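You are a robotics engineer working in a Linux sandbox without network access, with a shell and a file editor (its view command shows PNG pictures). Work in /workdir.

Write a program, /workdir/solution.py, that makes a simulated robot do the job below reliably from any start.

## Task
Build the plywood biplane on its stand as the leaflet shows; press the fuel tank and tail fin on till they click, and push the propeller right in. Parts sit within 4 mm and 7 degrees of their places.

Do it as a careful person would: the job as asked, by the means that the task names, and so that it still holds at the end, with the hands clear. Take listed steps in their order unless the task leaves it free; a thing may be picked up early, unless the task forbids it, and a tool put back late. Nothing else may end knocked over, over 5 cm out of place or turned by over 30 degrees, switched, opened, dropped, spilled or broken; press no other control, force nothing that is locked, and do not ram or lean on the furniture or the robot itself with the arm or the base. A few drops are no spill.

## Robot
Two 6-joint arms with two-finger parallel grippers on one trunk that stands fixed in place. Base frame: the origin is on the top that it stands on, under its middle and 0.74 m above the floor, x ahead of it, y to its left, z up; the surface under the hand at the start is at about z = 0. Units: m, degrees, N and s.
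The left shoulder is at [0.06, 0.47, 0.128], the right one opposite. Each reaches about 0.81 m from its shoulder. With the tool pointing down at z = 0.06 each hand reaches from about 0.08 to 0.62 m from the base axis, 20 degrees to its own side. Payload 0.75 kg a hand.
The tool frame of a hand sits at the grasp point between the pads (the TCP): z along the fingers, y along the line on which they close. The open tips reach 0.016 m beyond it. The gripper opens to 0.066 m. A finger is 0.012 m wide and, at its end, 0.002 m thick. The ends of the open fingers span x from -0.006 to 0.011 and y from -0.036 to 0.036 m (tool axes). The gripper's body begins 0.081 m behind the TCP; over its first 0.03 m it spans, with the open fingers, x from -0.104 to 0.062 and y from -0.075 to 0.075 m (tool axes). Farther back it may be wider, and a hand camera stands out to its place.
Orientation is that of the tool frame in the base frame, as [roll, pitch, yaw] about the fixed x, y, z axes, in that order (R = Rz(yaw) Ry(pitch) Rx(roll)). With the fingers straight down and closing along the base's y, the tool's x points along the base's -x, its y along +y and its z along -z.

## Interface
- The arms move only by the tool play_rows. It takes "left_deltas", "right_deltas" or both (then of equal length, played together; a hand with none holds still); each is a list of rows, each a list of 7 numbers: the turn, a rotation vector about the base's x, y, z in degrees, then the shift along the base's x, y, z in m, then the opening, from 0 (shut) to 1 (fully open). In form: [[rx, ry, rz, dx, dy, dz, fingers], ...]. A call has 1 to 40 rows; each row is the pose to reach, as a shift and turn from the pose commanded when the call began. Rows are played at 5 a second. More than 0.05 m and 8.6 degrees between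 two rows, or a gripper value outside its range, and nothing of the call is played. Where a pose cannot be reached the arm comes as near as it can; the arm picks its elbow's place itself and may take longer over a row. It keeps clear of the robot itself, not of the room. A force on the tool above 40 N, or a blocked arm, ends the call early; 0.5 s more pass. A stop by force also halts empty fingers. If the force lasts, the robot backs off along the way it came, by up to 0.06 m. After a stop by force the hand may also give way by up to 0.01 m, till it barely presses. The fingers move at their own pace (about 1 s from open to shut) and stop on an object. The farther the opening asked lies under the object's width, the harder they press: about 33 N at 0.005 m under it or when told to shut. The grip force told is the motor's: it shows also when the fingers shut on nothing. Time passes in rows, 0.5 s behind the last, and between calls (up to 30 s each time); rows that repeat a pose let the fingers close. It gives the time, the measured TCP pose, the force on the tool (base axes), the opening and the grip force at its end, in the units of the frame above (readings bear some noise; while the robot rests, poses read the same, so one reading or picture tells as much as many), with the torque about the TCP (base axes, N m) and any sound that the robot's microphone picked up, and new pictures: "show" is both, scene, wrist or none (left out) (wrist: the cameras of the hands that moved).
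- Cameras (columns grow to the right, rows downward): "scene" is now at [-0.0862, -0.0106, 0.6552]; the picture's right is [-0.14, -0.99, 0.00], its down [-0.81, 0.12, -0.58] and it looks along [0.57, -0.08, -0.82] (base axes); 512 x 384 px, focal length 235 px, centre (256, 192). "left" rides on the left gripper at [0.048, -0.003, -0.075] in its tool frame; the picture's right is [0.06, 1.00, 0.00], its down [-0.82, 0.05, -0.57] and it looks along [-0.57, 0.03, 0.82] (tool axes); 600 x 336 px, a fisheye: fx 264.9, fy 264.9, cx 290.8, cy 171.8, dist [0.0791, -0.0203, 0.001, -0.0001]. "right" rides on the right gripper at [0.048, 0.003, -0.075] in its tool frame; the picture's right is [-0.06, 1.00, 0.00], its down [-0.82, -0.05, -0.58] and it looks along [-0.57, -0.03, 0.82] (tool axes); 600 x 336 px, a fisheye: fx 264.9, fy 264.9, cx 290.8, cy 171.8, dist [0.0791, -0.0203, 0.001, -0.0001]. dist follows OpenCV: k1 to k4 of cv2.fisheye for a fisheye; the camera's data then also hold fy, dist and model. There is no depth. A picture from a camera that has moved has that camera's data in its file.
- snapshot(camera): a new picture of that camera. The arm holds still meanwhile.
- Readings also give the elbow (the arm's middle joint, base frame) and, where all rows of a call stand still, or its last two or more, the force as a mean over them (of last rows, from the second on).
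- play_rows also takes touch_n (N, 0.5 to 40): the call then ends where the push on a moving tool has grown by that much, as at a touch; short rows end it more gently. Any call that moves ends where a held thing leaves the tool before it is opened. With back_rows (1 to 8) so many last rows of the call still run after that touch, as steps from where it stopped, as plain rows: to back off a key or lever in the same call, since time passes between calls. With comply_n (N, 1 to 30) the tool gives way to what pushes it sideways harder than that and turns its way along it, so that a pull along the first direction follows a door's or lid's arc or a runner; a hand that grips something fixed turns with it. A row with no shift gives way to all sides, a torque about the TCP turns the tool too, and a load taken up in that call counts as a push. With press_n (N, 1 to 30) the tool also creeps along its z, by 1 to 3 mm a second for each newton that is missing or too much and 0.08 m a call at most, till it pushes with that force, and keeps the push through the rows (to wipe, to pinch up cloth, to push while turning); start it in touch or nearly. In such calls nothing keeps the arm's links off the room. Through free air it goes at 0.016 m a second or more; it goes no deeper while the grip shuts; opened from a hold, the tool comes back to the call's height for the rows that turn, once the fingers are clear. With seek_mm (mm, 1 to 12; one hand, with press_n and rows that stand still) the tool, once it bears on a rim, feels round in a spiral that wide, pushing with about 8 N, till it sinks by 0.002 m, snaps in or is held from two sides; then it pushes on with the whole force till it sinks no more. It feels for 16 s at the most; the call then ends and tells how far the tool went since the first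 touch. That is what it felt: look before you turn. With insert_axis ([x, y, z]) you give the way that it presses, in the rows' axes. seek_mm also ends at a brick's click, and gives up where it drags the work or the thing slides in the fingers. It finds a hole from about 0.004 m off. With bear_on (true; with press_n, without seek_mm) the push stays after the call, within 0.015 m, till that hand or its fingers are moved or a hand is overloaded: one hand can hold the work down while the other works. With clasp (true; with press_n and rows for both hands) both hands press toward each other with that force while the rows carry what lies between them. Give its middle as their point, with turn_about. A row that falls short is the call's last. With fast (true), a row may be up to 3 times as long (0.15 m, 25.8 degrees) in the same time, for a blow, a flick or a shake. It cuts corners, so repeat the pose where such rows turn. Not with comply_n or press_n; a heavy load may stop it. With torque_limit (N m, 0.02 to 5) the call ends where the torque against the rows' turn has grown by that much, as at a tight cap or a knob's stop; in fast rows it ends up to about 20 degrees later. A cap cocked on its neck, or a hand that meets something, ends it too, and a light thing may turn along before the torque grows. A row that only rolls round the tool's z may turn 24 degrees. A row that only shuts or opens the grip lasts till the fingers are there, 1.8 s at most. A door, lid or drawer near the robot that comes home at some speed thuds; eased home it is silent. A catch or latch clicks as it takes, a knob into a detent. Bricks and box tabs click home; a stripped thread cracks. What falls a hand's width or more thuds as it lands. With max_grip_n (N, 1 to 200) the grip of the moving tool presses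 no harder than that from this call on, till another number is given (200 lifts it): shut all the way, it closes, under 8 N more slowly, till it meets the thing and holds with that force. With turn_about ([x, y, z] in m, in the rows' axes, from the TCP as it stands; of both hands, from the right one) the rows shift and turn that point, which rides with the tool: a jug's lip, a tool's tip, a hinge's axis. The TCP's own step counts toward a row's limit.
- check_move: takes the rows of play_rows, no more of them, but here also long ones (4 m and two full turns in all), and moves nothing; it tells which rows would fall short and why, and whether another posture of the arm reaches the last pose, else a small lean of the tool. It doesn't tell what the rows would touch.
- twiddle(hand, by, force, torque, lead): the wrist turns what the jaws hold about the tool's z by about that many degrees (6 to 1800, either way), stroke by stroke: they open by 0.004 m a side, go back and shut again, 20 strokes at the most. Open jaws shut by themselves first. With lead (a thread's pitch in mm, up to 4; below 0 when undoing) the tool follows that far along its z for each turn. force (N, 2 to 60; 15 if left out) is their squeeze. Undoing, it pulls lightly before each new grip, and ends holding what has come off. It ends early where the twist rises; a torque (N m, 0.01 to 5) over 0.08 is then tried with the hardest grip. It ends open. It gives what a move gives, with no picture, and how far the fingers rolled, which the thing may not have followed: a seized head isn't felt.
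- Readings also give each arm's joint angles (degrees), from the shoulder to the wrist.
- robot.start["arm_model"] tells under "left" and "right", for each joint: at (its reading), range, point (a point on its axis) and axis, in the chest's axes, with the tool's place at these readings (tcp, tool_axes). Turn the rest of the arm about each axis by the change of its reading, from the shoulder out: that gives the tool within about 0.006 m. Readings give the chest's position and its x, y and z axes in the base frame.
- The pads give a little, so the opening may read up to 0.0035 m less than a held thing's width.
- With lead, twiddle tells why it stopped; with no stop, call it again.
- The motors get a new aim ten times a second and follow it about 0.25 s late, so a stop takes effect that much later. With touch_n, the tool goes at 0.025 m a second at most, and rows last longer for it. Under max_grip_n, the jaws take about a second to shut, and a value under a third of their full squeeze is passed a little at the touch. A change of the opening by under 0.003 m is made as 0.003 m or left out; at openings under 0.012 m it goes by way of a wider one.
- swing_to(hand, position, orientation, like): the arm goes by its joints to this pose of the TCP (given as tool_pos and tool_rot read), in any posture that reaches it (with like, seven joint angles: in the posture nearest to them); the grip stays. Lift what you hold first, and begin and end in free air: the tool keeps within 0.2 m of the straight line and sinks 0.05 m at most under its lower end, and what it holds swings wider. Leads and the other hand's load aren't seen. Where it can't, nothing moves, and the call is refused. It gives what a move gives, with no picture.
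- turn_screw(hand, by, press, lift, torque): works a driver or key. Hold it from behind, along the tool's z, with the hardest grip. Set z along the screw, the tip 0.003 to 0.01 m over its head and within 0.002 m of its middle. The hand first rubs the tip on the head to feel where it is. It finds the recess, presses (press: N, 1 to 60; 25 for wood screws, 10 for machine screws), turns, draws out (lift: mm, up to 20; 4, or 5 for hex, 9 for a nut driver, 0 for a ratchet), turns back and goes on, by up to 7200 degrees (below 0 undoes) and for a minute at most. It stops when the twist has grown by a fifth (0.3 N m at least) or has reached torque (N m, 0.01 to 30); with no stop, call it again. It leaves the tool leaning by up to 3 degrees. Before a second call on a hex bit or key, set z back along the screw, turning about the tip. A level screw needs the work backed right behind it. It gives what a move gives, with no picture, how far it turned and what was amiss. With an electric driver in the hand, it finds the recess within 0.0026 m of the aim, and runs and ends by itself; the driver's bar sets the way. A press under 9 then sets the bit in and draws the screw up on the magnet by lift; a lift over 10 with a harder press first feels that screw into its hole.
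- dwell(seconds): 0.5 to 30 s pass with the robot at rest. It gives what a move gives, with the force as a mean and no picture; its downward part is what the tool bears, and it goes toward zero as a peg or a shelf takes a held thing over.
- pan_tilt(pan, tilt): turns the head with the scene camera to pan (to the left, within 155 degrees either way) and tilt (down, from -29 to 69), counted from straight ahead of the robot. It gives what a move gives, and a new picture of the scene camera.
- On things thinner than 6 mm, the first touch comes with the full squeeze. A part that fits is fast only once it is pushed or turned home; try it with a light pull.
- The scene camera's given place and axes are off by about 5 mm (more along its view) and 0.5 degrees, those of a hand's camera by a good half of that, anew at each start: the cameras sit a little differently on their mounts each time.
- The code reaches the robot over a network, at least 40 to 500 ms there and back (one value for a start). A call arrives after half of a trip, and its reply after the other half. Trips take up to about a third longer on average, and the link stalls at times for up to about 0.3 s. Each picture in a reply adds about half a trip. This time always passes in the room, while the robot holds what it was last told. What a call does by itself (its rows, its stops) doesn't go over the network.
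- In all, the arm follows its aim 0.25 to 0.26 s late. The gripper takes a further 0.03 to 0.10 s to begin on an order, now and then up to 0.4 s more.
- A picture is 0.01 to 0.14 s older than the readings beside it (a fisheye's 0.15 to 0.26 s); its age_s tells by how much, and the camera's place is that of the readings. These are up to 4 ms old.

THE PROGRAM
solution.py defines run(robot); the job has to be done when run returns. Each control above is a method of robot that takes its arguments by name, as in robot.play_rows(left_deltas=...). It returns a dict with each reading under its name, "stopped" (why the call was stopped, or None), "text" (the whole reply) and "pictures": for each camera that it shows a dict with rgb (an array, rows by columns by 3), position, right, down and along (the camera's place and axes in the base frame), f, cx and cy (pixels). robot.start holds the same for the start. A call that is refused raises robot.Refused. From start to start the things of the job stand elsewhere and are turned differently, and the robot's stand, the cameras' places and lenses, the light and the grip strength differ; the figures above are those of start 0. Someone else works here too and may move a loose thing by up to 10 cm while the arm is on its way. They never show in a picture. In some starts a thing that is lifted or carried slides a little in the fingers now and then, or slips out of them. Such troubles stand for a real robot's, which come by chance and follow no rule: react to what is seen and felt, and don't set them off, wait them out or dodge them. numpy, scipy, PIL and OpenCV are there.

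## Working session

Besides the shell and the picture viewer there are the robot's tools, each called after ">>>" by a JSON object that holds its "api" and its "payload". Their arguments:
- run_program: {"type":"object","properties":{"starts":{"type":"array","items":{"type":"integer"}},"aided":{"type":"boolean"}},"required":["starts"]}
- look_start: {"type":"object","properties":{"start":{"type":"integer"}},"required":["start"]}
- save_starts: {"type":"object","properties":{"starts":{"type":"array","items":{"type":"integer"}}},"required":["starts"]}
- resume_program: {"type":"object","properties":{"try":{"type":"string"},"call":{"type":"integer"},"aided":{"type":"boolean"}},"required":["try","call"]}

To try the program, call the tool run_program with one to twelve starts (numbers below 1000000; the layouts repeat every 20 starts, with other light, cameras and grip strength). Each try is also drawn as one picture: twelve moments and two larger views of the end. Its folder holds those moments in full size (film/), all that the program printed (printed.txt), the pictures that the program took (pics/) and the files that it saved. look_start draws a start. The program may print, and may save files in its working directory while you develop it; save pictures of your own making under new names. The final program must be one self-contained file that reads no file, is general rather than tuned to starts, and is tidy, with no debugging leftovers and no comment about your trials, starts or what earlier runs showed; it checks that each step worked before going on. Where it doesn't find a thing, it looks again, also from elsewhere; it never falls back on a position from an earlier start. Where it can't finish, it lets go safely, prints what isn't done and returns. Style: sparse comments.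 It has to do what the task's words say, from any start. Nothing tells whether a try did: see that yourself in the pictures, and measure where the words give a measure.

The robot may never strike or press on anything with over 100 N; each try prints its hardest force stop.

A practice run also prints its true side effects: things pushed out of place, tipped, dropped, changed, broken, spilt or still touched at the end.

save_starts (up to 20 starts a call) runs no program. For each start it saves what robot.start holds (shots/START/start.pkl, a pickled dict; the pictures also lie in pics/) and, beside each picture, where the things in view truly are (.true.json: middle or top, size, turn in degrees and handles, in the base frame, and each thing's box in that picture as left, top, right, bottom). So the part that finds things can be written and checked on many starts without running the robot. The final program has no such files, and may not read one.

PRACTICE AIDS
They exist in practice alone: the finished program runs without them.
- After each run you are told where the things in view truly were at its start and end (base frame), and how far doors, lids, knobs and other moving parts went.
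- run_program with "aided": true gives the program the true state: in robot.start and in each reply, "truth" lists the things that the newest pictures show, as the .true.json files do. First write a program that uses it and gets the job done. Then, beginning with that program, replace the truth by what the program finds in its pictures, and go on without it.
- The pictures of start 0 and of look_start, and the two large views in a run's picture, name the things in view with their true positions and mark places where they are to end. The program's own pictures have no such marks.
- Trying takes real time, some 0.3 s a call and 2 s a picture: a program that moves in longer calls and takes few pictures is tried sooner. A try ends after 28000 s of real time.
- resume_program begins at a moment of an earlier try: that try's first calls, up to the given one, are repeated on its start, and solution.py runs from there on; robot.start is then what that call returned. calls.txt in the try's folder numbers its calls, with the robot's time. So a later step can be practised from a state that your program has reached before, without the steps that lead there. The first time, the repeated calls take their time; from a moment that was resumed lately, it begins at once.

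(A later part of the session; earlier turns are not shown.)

View /workdir/tmp/o.png

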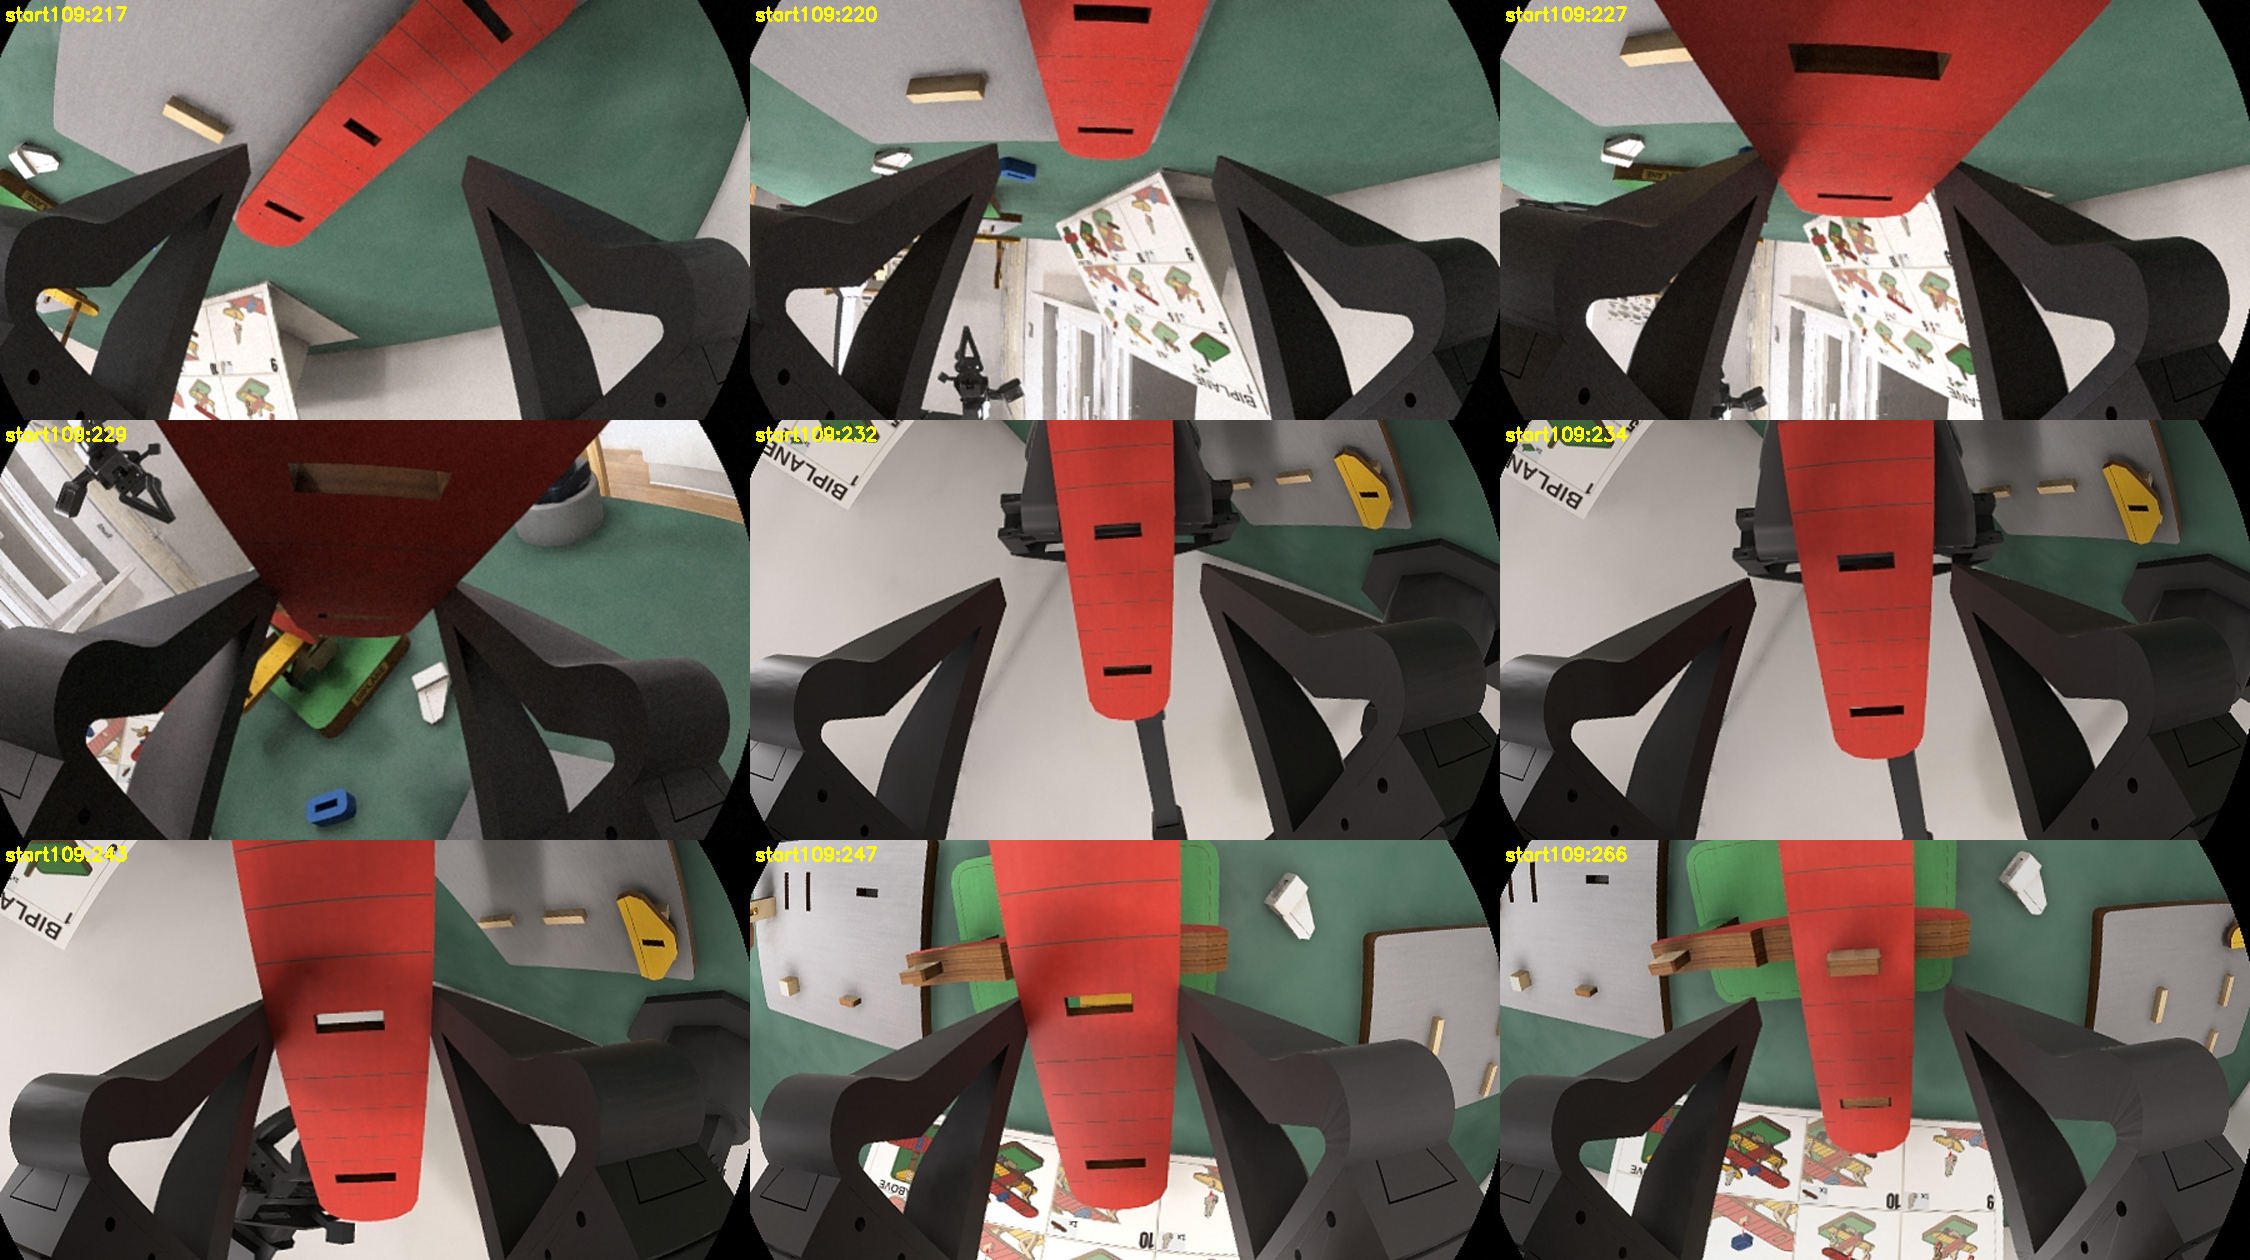

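```bash
cd /workdir; wc -l src/*.py; cat src/i_job.py
```

```text
   136 src/a_kin.py
   160 src/b_geo.py
    80 src/c_parts.py
   353 src/d_world.py
    52 src/e_arm.py
   253 src/f_rig.py
   261 src/g_plan.py
   358 src/h_find.py
   623 src/i_job.py
  2276 total
from h_find import *
# ---------------------------------------------------------------- the job

LOOSENESS = spread(np.array([.2, .2, .3]), np.array([.5, 1.1, .6]))


class Fitting:
    """Joins a held part to its bearer: one corner of the joint goes in first and feels for the walls.

    A stage is the corner's place (x, y and height in mm from the joint's entry), the tilt and the push (N).
    """

    def __init__(self, job, arm, thing, corner):
        self.job, self.rig, self.arm, self.thing, self.part, self.corner = job, job.rig, arm, thing, PARTS[thing.name], corner
        self.axes, self.tip = self.part.mouth[:3, :3], apply(self.part.mouth, np.r_[corner * self.part.size / 2, 0])
        self.inward, self.depth = corner * (1 if self.part.male else -1), self.part.depth / MM
        self.stage, self.entered, self.fixed, self.grasp = np.r_[self.place(), 0, 0, 0, 0], False, None, thing.T
        # The stand slides under a firm push from the front, and the lower wing dips under a strut.
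        self.firmness, self.give = (.35, 20 * DEG) if thing is job.propeller else (1, 10 * DEG)
        self.lean, self.dip = (1.25 if corner[0] * thing.place[0, 3] > 0 else .8, 1.5) if thing in job.struts else (1, 0)

    def tool(self, stage):
        goal = self.job.goal(self.thing, self.entered) if self.fixed is None else self.fixed
        shift = self.axes @ (stage[:3] * MM + self.part.depth * Z)
        return goal @ pose(p=shift) @ tilted(self.part, self.corner, stage[3] * self.lean) @ inv(self.thing.T)

    def place(self):
        return ((apply(inv(self.job.goal(self.thing)) @ self.thing.pose(), self.tip) - self.tip) @ self.axes - self.part.depth * Z) / MM

    def go(self, place, tilt, push=(0, 0, 0), rows=8, tail=4):
        stage = np.r_[place, tilt, push]
        stages = np.linspace(self.stage, stage, rows + 1)[1:]
        pushes = self.firmness * stages[:, 4:] @ (self.job.goal(self.thing)[:3, :3] @ self.axes).T
        self.rig.follow(self.arm, [self.tool(s) for s in stages], apply(self.thing.T, self.tip), pushes, tail)
        self.stage = stage

    def push(self, force, rows=8, tail=4):
        self.go([0, 0, -self.depth], 0, -force * Z, rows, tail)

    def look(self, touched=True):
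        bearer = self.job.bearer(self.thing)
        self.job.watch(self.arm, self.thing, touched, bearer)
        fits = [t.fit for t in [self.job.stand] + self.job.done if t.fit]
        if not bearer.seen and sum((fit.support - .5) * fit.count for fit in fits) <= 0:
            raise Trouble('the %s is not where it should be' % bearer.name)
        if norm(between(self.grasp, self.thing.T)[3:]) > self.give:
            raise Trouble('the %s has turned in the fingers' % self.thing.name)
        return self.place()

    def astray(self):
        """Whether the propeller's shaft is beside the hole, where it would prise the nose up."""
        return self.thing is self.job.propeller and abs(self.place()[:2]).max() > 3.5

    def hover(self):
        rig, arm, aside = self.rig, self.arm, -2.6 * self.inward
        self.stage = np.r_[aside, 14, 1, 0, 0, 0]
        if norm(self.place()) > 40:
            rig.travel(arm, self.tool(self.stage + [0, 0, 20, 0, 0, 0, 0]))
            self.look(False)
        rig.glide(arm, self.tool(self.stage), tail=4)
        self.look(False)
        self.stage[2] = 4
        for _ in range(3):
            rig.settle(arm, self.tool(self.stage), MM, apply(self.thing.T, self.tip), 1)
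            if abs(self.look(False)[:2] - aside).max() < 1.3:
                break

    def enter(self):
        self.hover()
        if self.dip:
            self.fixed = self.job.goal(self.thing)
        self.go(np.r_[self.stage[:2], -.5 - self.dip], 1, -2 * Z)
        beyond, (likely, sure) = np.full(2, .6), (2, 2) if self.thing is self.job.propeller else (2.3, 3.4)
        for rows in (12, 6, 6, 6):
            self.go(np.r_[beyond * self.inward, -1 - self.dip], 1, np.r_[.2 * self.inward, -2], rows)
            place = self.look()
            short = -place[:2] * self.inward
            if -place[2] > (likely if short.max() < .7 else sure) or short.min() < -2:
                break
            beyond += np.clip(short + .8, 0, 2)
        self.stage[:3], self.fixed = place, None
        return -place[2] > (0 if abs(place[:2]).max() < 1.15 else likely - .1) and not self.astray()

    def slide(self):
        x, y, z = self.stage[:3]
        self.go([x / 2, y / 2, z - .5], 0, np.r_[.1 * self.inward, -2], rows=10)
        height = self.look()[2] + self.depth
        self.entered = True
        if self.thing is self.job.upper_wing and height < self.depth - 1:
            # Lifted clear, the struts stand upright again.
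            self.go([0, 0, 10 - self.depth], 0, rows=5, tail=8)
            self.look()
            self.go([0, 0, 5 - self.depth], 0, -Z, rows=6, tail=6)
            return self.look()[2] + self.depth < 9
        for force in (2.5,) if self.dip else (2.5, 4, 6):
            if height < (3.3 if self.thing.name in SNAPPING else 1) or height > self.depth - 1 or self.astray():
                break
            self.stage[2] = height - self.depth
            self.push(force, 6 + int(height), 6)
            height = self.look()[2] + self.depth
        return height < min(4, self.depth / 2)

    def withdraw(self):
        """Draws the part out; if its bearer comes along, puts both back."""
        self.go([0, 0, 10], 0, rows=10 - int(self.place()[2]) // 2)
        if self.look()[2] > .7:
            return True
        self.entered = True
        self.push(2.5, 20, 6)
        return False

    def finish(self):
        job, thing = self.job, self.thing
        if thing.name in SNAPPING and self.place()[2] + self.depth < 5:
            for force in (11, 17):
                if not job.clicked(thing):
                    self.push(force)
            self.push(1)
        if thing is job.propeller:
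            self.push(2.5)
        else:
            self.rig.glide(self.arm, self.arm.pose(), tail=6)
        job.leave(thing)
        job.release(self.arm)
        job.watch(self.arm, thing, True, job.bearer(thing))


class Job(Finder):
    def __init__(self, robot):
        super().__init__(Rig(robot))
        self.stand, self.done, self.tried, self.attempt = self.furniture['stand'], [], [], 0
        _, self.lower_wing, self.fuselage, *self.struts, self.upper_wing, self.tank, _, self.fin, self.propeller = self.parts
        self.stand.place = pose()
        for thing in self.parts:
            thing.place, thing.clicks, thing.stuck = PARTS[thing.name].place.copy(), np.inf, False
        self.struts[1].place[0, 3] *= -1

    def bearer(self, thing):
        return next(t for t in [self.stand] + self.parts if t.name == PARTS[thing.name].on)

    def goal(self, thing, upright=False):
        """Where a part belongs: on its bearer as that stands, or as it would stand if nothing tilted it."""
        bearer = self.lower_wing if upright and thing is self.upper_wing else self.bearer(thing)
        T = bearer.pose()
        if upright and bearer is not self.stand:
            mouth = PARTS[bearer.name].mouth
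            G = self.goal(bearer, True) @ mouth
            T = G @ pose(rz(rotvec((inv(G) @ T @ mouth)[:3, :3])[2])) @ inv(mouth)
        return T @ inv(bearer.place) @ thing.place

    def planner(self, thing):
        return Planner(self.rig, thing, self.goal(thing))

    def foresee(self, thing, shift=0 * Z):
        """A planner for the time when the parts before this one are in their places."""
        k, S = self.parts.index(thing), shifted(self.stand.pose(), shift)
        obstacles = self.world.bodies(*self.parts[:k + 1], *self.rig.arms) + [(p.shape, S @ p.place) for p in self.parts[:k]]
        return Planner(self.rig, thing, S @ thing.place, obstacles)

    def misfit(self, thing):
        """How far a part's joint is aside, short of home and turned; the propeller's spin is told apart."""
        mouth = PARTS[thing.name].mouth
        d = between(pose(), inv(self.goal(thing) @ mouth) @ thing.pose() @ mouth)
        return norm(d[:2]), d[2], norm(d[3:5] if thing is self.propeller else d[3:]), abs(d[5])

    def joined(self, thing):
        aside, short, turned, _ = self.misfit(thing)
        return aside < 4 * MM and -4 * MM < short < PARTS[thing.name].depth - MM and turned < 12 * DEG

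    def home(self, thing, tolerance, angle=5 * DEG):
        return thing.seen and self.joined(thing) and self.misfit(thing)[1] < tolerance and self.misfit(thing)[2] < angle

    def clicked(self, thing):
        return thing.name in SNAPPING and self.rig.clicks > thing.clicks

    def shaken(self):
        self.stand.loosen(spread(np.array([1, 1, .01]), np.array([.02, .02, .5])))
        for thing in self.done:
            thing.relax(inv(thing.parent.place) @ thing.place, LOOSENESS, .7)

    def watch(self, arm, thing, touched=False, *others):
        """Looks at a part in the hand, or about to be, and at the model."""
        if touched:
            self.shaken()
        if thing is arm.held:
            if arm.empty():
                raise Trouble('the %s has slipped out' % thing.name)
            thing.loosen(spread(.3, .6) if touched else spread(.1, .2), arm.pose() @ pose(p=PAD))
        self.rig.look(arm, thing, self.stand, *others)
        if not thing.seen:
            raise Trouble('the %s is not where it should be' % thing.name)

    # ------------------------------------------------------------ handling

    @staticmethod
    def hold(arm):
        """The grip that a hand truly has."""
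        return Grip(inv(arm.held.T), arm.grip.width, arm.grip.cost)

    def reach(self, arm, thing, grip, where):
        """Puts the open fingers round a part; where() gives its pose as each look corrects it."""
        rig = self.rig
        self.tried.append((arm, grip))
        if thing.parent not in rig.arms:
            rig.park(rig.other(arm))
        rig.fingers(arm, grip.opening)
        rig.travel(arm, backed(where() @ grip.T, .05))
        self.watch(arm, thing)
        rig.glide(arm, backed(where() @ grip.T, .024), tail=4)
        self.watch(arm, thing)
        rig.settle(arm, where() @ grip.T if thing.parent else grounded(thing.name, where(), grip, 0), 1.2 * MM, tries=2)

    def take(self, arm, thing, grip):
        self.reach(arm, thing, grip, thing.pose)
        self.rig.fingers(arm, 0)
        if abs(arm.width + 1.5 * MM - grip.width) > (3.5 + grip.askew / 4) * MM:
            thing.found = thing.parent is not None or self.attempt % 2 == 0
            raise Trouble('the fingers did not close on the %s' % thing.name)
        thing.attach(arm)
        thing.loosen(*thing.doubt())
        thing.loosen(spread(1.5, 2 + X * grip.askew * .6), arm.pose() @ pose(p=PAD))
        arm.held, arm.grip, thing.stuck = thing, grip, False
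        self.world.constrain(about(-apply(thing.pose() @ grip.T, PAD))[:3].T.dot(arm.pose()[:3, 1])[None] @ (thing.jacobian() - arm.jacobian()),
                             -apply(thing.T @ grip.T, PAD)[1:2], np.eye(1) * (.4 * MM) ** 2)

    def choose(self, thing, to_fit=True):
        """The arm and grip to pick a part up with. One that lies in a corner, or is missed again and again, is dragged out first."""
        if thing.parent is None and self.attempt % 4 == 3:
            self.drag(thing)
        for tight in (False, False, True):
            planner = self.planner(thing)
            picks = planner.picks(tight, self.tried)
            if picks:
                plan = to_fit and planner.plan(picks)[1]
                return plan[0][:2] if plan else picks[0][1:]
            if not tight and thing.parent is None:
                self.drag(thing)
        raise Trouble('no way to pick the %s up' % thing.name)

    def drag(self, thing):
        """Pinches a loose part anyhow and slides it to where there is more room round it, if there is such a place."""
        rig, T, centre, planner = self.rig, thing.pose(), thing.centre(), self.planner(thing)
        others = planner.obstacles + FIXTURES

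        def room(way, limit, bodies=others + GUARDS):
            return gap([(thing.shape, shifted(T, way))], bodies, limit)

        def cramp(way):
            return .15 * norm(way) - min(3 * room(way, .04), room(way + .06 * Z, .1), room(way + .12 * Z, .1))

        ways = [0 * Z] + [rz(angle * DEG) @ X * length for angle in range(0, 360, 20) for length in (.02, .05, .08)]
        pinches = planner.pinches()
        for way in itertools.takewhile(np.any, sorted(ways, key=cramp)):
            if min(room(w, .004, others) for w in np.linspace(0, way, 10)) < room(0 * Z, .004, others) - .5 * MM:
                continue
            for arm, grip in pinches:
                path = [shifted(T @ grip.T, w + 2 * MM * Z) for w in np.linspace(0, way, 6)]
                if strain(arm, path) < np.inf and planner.cramp(arm, path, grip.opening, MM) < np.inf:
                    self.reach(arm, thing, grip, thing.pose)
                    rig.fingers(arm, 0)
                    thing.found = False
                    rig.glide(arm, shifted(arm.pose(), way + 2 * MM * Z))
                    self.release(arm)
                    return self.search_at(thing, centre + way, []) or self.search(thing)

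    def pick(self, thing, to_fit=True):
        arm, grip = self.choose(thing, to_fit)
        self.take(arm, thing, grip)
        self.retreat(arm)
        self.watch(arm, thing)

    def release(self, arm):
        arm.held = None
        self.rig.fingers(arm, arm.width + 13 * MM)
        self.rig.glide(arm, backed(arm.pose(), .04))

    def retreat(self, arm):
        """Draws a hand, with what it holds, back from what is near."""
        rig, thing = self.rig, arm.held
        if thing:
            aside, short, *_ = self.misfit(thing)
            way = self.goal(thing)[:3, :3] @ PARTS[thing.name].out if aside < .015 and abs(short) < .03 else Z
            return rig.glide(arm, shifted(arm.pose(), .04 * way))
        if arm.opening == 0 and arm.width > 2 * MM:
            rig.fingers(arm, arm.width + 13 * MM)
        if rig.room(arm, arm.q + arm.bias, self.world.bodies(arm), .02) < .015:
            rig.glide(arm, backed(arm.pose(), .04))

    def leave(self, thing):
        """Notes that a part is left on its joint, down which it may slide."""
        short, part = self.misfit(thing)[1], PARTS[thing.name]
        thing.attach(self.bearer(thing))
        thing.T = shifted(thing.T, -max(short, 0) / 2 * part.out * part.out[2] - min(short, 0) * part.out)
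        thing.loosen(spread(.4 + Z * (1 + abs(short) / MM / 2), 1.5 + Z * 5 * (thing is self.propeller)), thing.pose() @ part.mouth)

    def put_down(self, arm):
        """Lays a held part on a free spot of the table, turned so that it can be fitted from there."""
< truncated lines 309-318 >
...argin) >= margin
                    and rig.room(arm, ik(arm.side, T @ inv(thing.T)), others, .002, arm.width + .013) > 0)

        def prospect(T):
            planner.start = T
            return min(planner.plan(planner.picks(False))[0], 20)

        for margin in (.04, .015):
            for up, yaw in itertools.product([*rests(thing.name), R[2]], range(0, 360, 30)) if not options else ():
                level = rz(yaw * DEG) @ upright(R @ up) @ R
                heights = thing.shape.corners @ level[2]
                risk = 100 * np.ptp(heights) + 20 * (np.ptp(heights) > .04 or all(up @ rest < .99 for rest in rests(thing.name)))
                spots = [pose(level, (x, y, 2 * MM - heights.min())) for x in np.arange(.12, .46, .055) for y in np.arange(-.33, .34, .055)]
                options += [(effort(T) + risk, T) for T in itertools.islice((T for T in sorted(spots, key=effort) if free(T, margin)), 1)]
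        if not options:
            raise Trouble('no place to lay the %s down' % thing.name)
        T = min(sorted(options, key=lambda o: o[0])[:10], key=lambda o: o[0] + prospect(o[1]))[1] @ inv(thing.T)
        rig.travel(arm, shifted(T, .03 * Z))
        rig.glide(arm, T, tail=6)
        thing.attach(None)
        thing.loosen(spread(3, 5))
        self.release(arm)

    def move_aside(self, thing):
        if thing.parent not in self.rig.arms:
            self.locate(thing)
            self.pick(thing, False)
        self.put_down(thing.parent)
        self.locate(thing)

    def make_room(self, margin):
        """Moves loose parts aside that the growing model would put out of reach if it came nearer by the margin."""
        for thing in self.parts[len(self.done) + 1:]:
            way = (thing.centre() - self.stand.centre()) * [1, 1, 0]
            if thing.found and thing.parent is None and norm(way) < .25 and not self.foresee(thing, margin * unit(way)).picks(False):
                self.venture(self.move_aside, thing)

    def fetch(self, thing):
        """Gets a part into the hand that can fit it."""
        rig = self.rig
        for _ in range(5):
            if thing.parent not in rig.arms:
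                self.pick(thing)
            giver = thing.parent
            plan = self.planner(thing).plan([(0, giver, self.hold(giver))])[1]
            if not plan:
                self.move_aside(thing)
            elif len(plan) == 1:
                return giver
            else:
                arm, grip, meeting = plan[1]
                rig.travel(giver, meeting @ inv(thing.T))
                self.watch(giver, thing)
                self.take(arm, thing, grip)
                rig.glide(giver, giver.pose(), tail=6)
                self.release(giver)
                rig.park(giver)
                self.watch(arm, thing)
        raise Trouble('no grip to fit the %s with' % thing.name)

    # ------------------------------------------------------------ building

    def seat(self, arm, thing):
        thing.attach(arm, inv(self.planner(thing).best_seating(arm, self.hold(arm))[1]))
        for k in range(5):
            corners = self.planner(thing).corners(arm, self.hold(arm), self.goal(thing))
            if not corners:
                break
            fitting = Fitting(self, arm, thing, corners[k % len(corners)][1])
            if fitting.enter() and fitting.slide() or not fitting.withdraw():
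                return fitting.finish()
        raise Trouble('the %s does not go on' % thing.name)

    def poking(self, point, axes, width):
        """An arm, and a pose in which its fingertips, open along one of the axes, can press down on a point."""
        options, obstacles = [], self.world.bodies(*self.rig.arms)
        for arm, axis, sign, lean in itertools.product(self.rig.arms, axes, (1, -1), range(-45, 46, 15)):
            approach = turn(axis * lean * DEG) @ -Z
            R = np.c_[np.cross(axis * sign, approach), axis * sign, approach]
            tip = np.array([4 - 4.9 * np.sign(round(R[2, 0], 2)), 0, 16]) * MM
            T = pose(R, point - R @ tip)
            options.append((strain(arm, [T, shifted(T, .03 * Z)]) + abs(lean) / 15, arm, T, tip))
        for cost, arm, T, tip in sorted(options, key=lambda o: o[0]):
            if cost < np.inf and all(self.rig.room(arm, ik(arm.side, shifted(T, up * Z)), obstacles, .004, width) > .002 for up in (.004, .03)):
                return arm, T, tip
        return None, None, None

    def approach(self, arm, thing, target, tip, width):
        """Brings the fingertips to rest just above their target on a part."""
        rig = self.rig
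        rig.park(rig.other(arm))
        rig.travel(arm, target(.03))
        self.watch(arm, thing, True)
        rig.fingers(arm, width)
        rig.glide(arm, target(.008), tail=4)
        rig.look(arm, thing)
        rig.settle(arm, target(.003), MM, tip, 2)

    def press(self, thing, forces):
        """Presses a part down with the fingertips, harder each time, till it clicks."""
        rig, (point, axes, width) = self.rig, PARTS[thing.name].spot
        point, width = np.array(point) * MM, width * MM
        arm, T, tip = self.poking(apply(thing.pose(), point), [self.stand.pose()[:3, :3] @ axis for axis in axes], width)

        def target(height=0.):
            return shifted(T, apply(thing.pose(), point) - apply(T, tip) + height * Z)

        if not arm:
            raise Trouble('no way to press on the %s' % thing.name)
        self.approach(arm, thing, target, tip, width)
        for before, force in zip([0, *forces], forces):
            rig.follow(arm, [target()] * 8, tip, np.outer(np.linspace(before, force, 8), -Z), 4)
            if self.clicked(thing):
                break
        rig.follow(arm, [target()] * 8, tip, np.outer(np.linspace(force, 0, 8), -Z), 0)
        rig.glide(arm, target(.03))
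        self.shaken()
        self.leave(thing)
        self.inspect(thing, self.bearer(thing))

    def bed_down(self, thing):
        if not self.home(thing, 1.5 * MM):
            self.inspect(thing, self.bearer(thing))
        if thing.seen and self.joined(thing) and not self.home(thing, 1.5 * MM):
            self.press(thing, (6,))
        return self.home(thing, 2.3 * MM)

    def snap_on(self, thing):
        for forces in ((12, 19, 26), (22, 27)):
            if not self.clicked(thing) and thing.seen and self.joined(thing):
                self.press(thing, forces)
        return self.clicked(thing) or self.home(thing, MM)

    def push_in(self, thing):
        """Grips the propeller again where it sits till it is level and right in."""
        for tries_left in (2, 1, 0):
            self.inspect(thing, self.fuselage, side=-self.stand.pose()[:3, 1])
            if not (tries_left and thing.seen and self.joined(thing)) or self.home(thing, 1.2 * MM) and self.misfit(thing)[3] < 5 * DEG:
                return self.home(thing, 2.3 * MM, 7 * DEG)
            arm, grip = self.choose(thing)
            self.take(arm, thing, grip)
            self.watch(arm, thing, True, self.fuselage)
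            fitting = Fitting(self, arm, thing, CORNERS[0])
            self.rig.glide(arm, fitting.tool(fitting.stage), speed=.008)
            fitting.push(2.5)
            fitting.look()
            fitting.finish()

    def fit(self, thing):
        if thing.parent in self.rig.arms:
            self.regain(thing)
        if not self.clicked(thing):
            if thing.parent not in self.rig.arms:
                self.locate(thing)
            if thing.parent is not self.bearer(thing) or thing.stuck or not self.joined(thing):
                self.seat(self.fetch(thing), thing)
        if not (self.snap_on if thing.name in SNAPPING else self.push_in if thing is self.propeller else self.bed_down)(thing):
            thing.stuck = True
            raise Trouble('the %s is not home' % thing.name)
        thing.relax(inv(thing.parent.place) @ thing.place, LOOSENESS, .5)
        self.done.append(thing)

    def level(self, fuselage):
        """Presses the fuselage down if a strut has tipped the wing under it."""
        if abs((inv(self.stand.pose()) @ self.lower_wing.pose())[2, 0]) > np.sin(2.5 * DEG):
            self.press(fuselage, (6,))

    def offset(self, thing):
        """How far the middle of a part is from its place, in the stand's axes."""
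        return apply(inv(self.stand.pose()) @ thing.pose(), thing.shape.mid) - apply(thing.place, thing.shape.mid)

    def centre_tail(self):
        """Nearly shuts the fingers round the fin's place."""
        picks = [p for p in self.planner(self.fin).picks(False, self.tried) if p[2].width < 7 * MM]
        for _, arm, grip in picks[:1]:
            self.reach(arm, self.fin, grip, lambda: self.stand.pose() @ self.fin.place)
            self.rig.fingers(arm, grip.width + 1.2 * MM)
            self.release(arm)

    def reseat(self):
        """Lifts the model by its tank till the struts stand free, and lowers it squarely."""
        rig, tank = self.rig, self.tank
        arm, grip = self.choose(tank, False)
        self.reach(arm, tank, grip, tank.pose)
        rig.fingers(arm, 0)
        T = self.stand.pose() @ tank.place @ inv(tank.pose()) @ arm.pose()
        rig.glide(arm, shifted(T, 8.5 * MM * Z), speed=.005, tail=10)
        rig.follow(arm, [shifted(T, h * MM * Z) for h in np.linspace(8, 0, 20)], pushes=np.outer(np.geomspace(.3, 3, 20), -Z))
        rig.glide(arm, arm.pose(), tail=6)
        self.release(arm)
        for thing in self.done:
            thing.relax(inv(thing.parent.place) @ thing.place, 2 * LOOSENESS, .3)

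    def true_up(self, fuselage):
        """Sets the model square on its stand where the play of the joints has added up."""
        for tries_left in (5, 4, 3, 2, 1, 0):
            self.shaken()
            fuselage.loosen(spread(.5, 1))
            visited = []
            for _ in range(2):
                self.inspect(self.stand, fuselage, self.upper_wing, distance=.26, visited=visited)
            if tries_left and max(norm(self.offset(self.tank)), *(abs(self.offset(t)[2]) for t in self.done)) > 2 * MM:
                self.reseat()
            elif tries_left and abs(self.offset(self.fin)[0]) > 2.2 * MM:
                self.centre_tail()
            else:
                break

    def audit(self, thing):
        """Strikes a fitted part off the list if no look finds it in its place."""
        visited = []
        while not (self.home(thing, 3 * MM, 7 * DEG) and thing.fit.support > .6):
            if len(visited) == 3:
                return self.done.remove(thing)
            self.inspect(thing, self.bearer(thing), visited=visited)

    def build(self):
        for _ in range(2 * len(self.parts)):
            thing = next((t for t in self.parts if t not in self.done), None)
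            if thing is None:
                break
            if thing in self.struts and self.upper_wing in self.done:
                self.done.remove(self.upper_wing)
                self.persist(self.move_aside, self.upper_wing)
            if thing in (self.lower_wing, self.upper_wing):
                self.make_room(.015 * (thing is self.lower_wing))
            thing.clicks = self.rig.clicks
            self.persist(self.fit, thing)
            if thing in self.struts:
                self.venture(self.level, self.fuselage)
            if thing is self.fin and (inv(self.stand.pose()) @ thing.pose())[2, 2] < np.cos(2.5 * DEG):
                self.venture(self.true_up, self.fuselage)
            if thing in (*self.struts, self.upper_wing):
                for strut in [t for t in self.struts if t in self.done]:
                    self.persist(self.audit, strut)
        if len(self.done) == len(self.parts):
            self.venture(self.true_up, self.fuselage)
        for thing in self.done[::-1]:
            self.persist(self.audit, thing)

    # ------------------------------------------------------------ mishaps

    def persist(self, action, thing, attempts=10):
        self.tried = []
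        for self.attempt in range(attempts):
            try:
                if self.attempt:
                    self.recover(thing)
                return action(thing)
            except (Trouble, self.rig.robot.Refused, ValueError, cv2.error) as trouble:
                print(trouble)
        raise Trouble('giving up on the %s' % thing.name)

    def venture(self, action, thing):
        """Tries a step that the job may do without."""
        try:
            self.persist(action, thing, 4)
        except Trouble:
            self.persist(self.let_go, thing)

    def recover(self, thing):
        """Finds out what the hands still hold, and gets them clear."""
        rig = self.rig
        rig.call('dwell', seconds=1)
        for name in HOLDERS:
            self.furniture[name].loosen(*self.furniture[name].doubt())
        holders = [arm for arm in rig.arms if arm.held and not arm.empty() and not self.clicked(thing)]
        for arm in rig.arms:
            arm.held = thing if arm in holders and (arm is thing.parent or thing.parent not in holders) else None
            if arm.held and arm is not thing.parent:
                thing.attach(arm)
        if thing.parent in rig.arms and not holders:
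            if self.joined(thing) or self.clicked(thing):
                self.leave(thing)
            else:
                thing.attach(None)
                thing.found = False
        for arm in sorted(rig.arms, key=lambda arm: arm.held is not None):
            if arm.held is None or rig.room(arm, arm.q + arm.bias, self.world.bodies(arm, thing), .03, load=(thing.shape, thing.T)) < .03:
                self.retreat(arm)
        if holders:
            self.look_over()

    def regain(self, thing):
        """Sees how a part lies in the hand; if that isn't plain, or after several mishaps, lays it down."""
        arm = thing.parent
        thing.loosen(*thing.doubt())
        self.rig.look(arm, thing)
        if self.attempt % 3 == 0 or not thing.seen or thing.fit.support < .75:
            self.put_down(arm)

    def let_go(self, thing):
        if not self.attempt:
            self.recover(thing)
        if thing.parent in self.rig.arms:
            self.put_down(thing.parent)

    def wind_up(self):
        """Lays down what is still held and takes the hands away."""
        for thing in self.parts:
            if thing.parent in self.rig.arms:
                with contextlib.suppress(Trouble):
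                    self.persist(self.let_go, thing, 3)
        with contextlib.suppress(Trouble):
            self.persist(lambda _: self.clear_view(), self.propeller, 3)


def run(robot):
    job = Job(robot)
    try:
        job.persist(lambda _: job.survey(), job.parts[0], 3)
        job.build()
    except Trouble as trouble:
        print(trouble)
    job.wind_up()
    missing = [thing.name for thing in job.parts if thing not in job.done or norm(job.offset(thing)) > 4 * MM]
    print('Not done: ' + ', '.join(missing) if missing else 'The biplane is built.')
```

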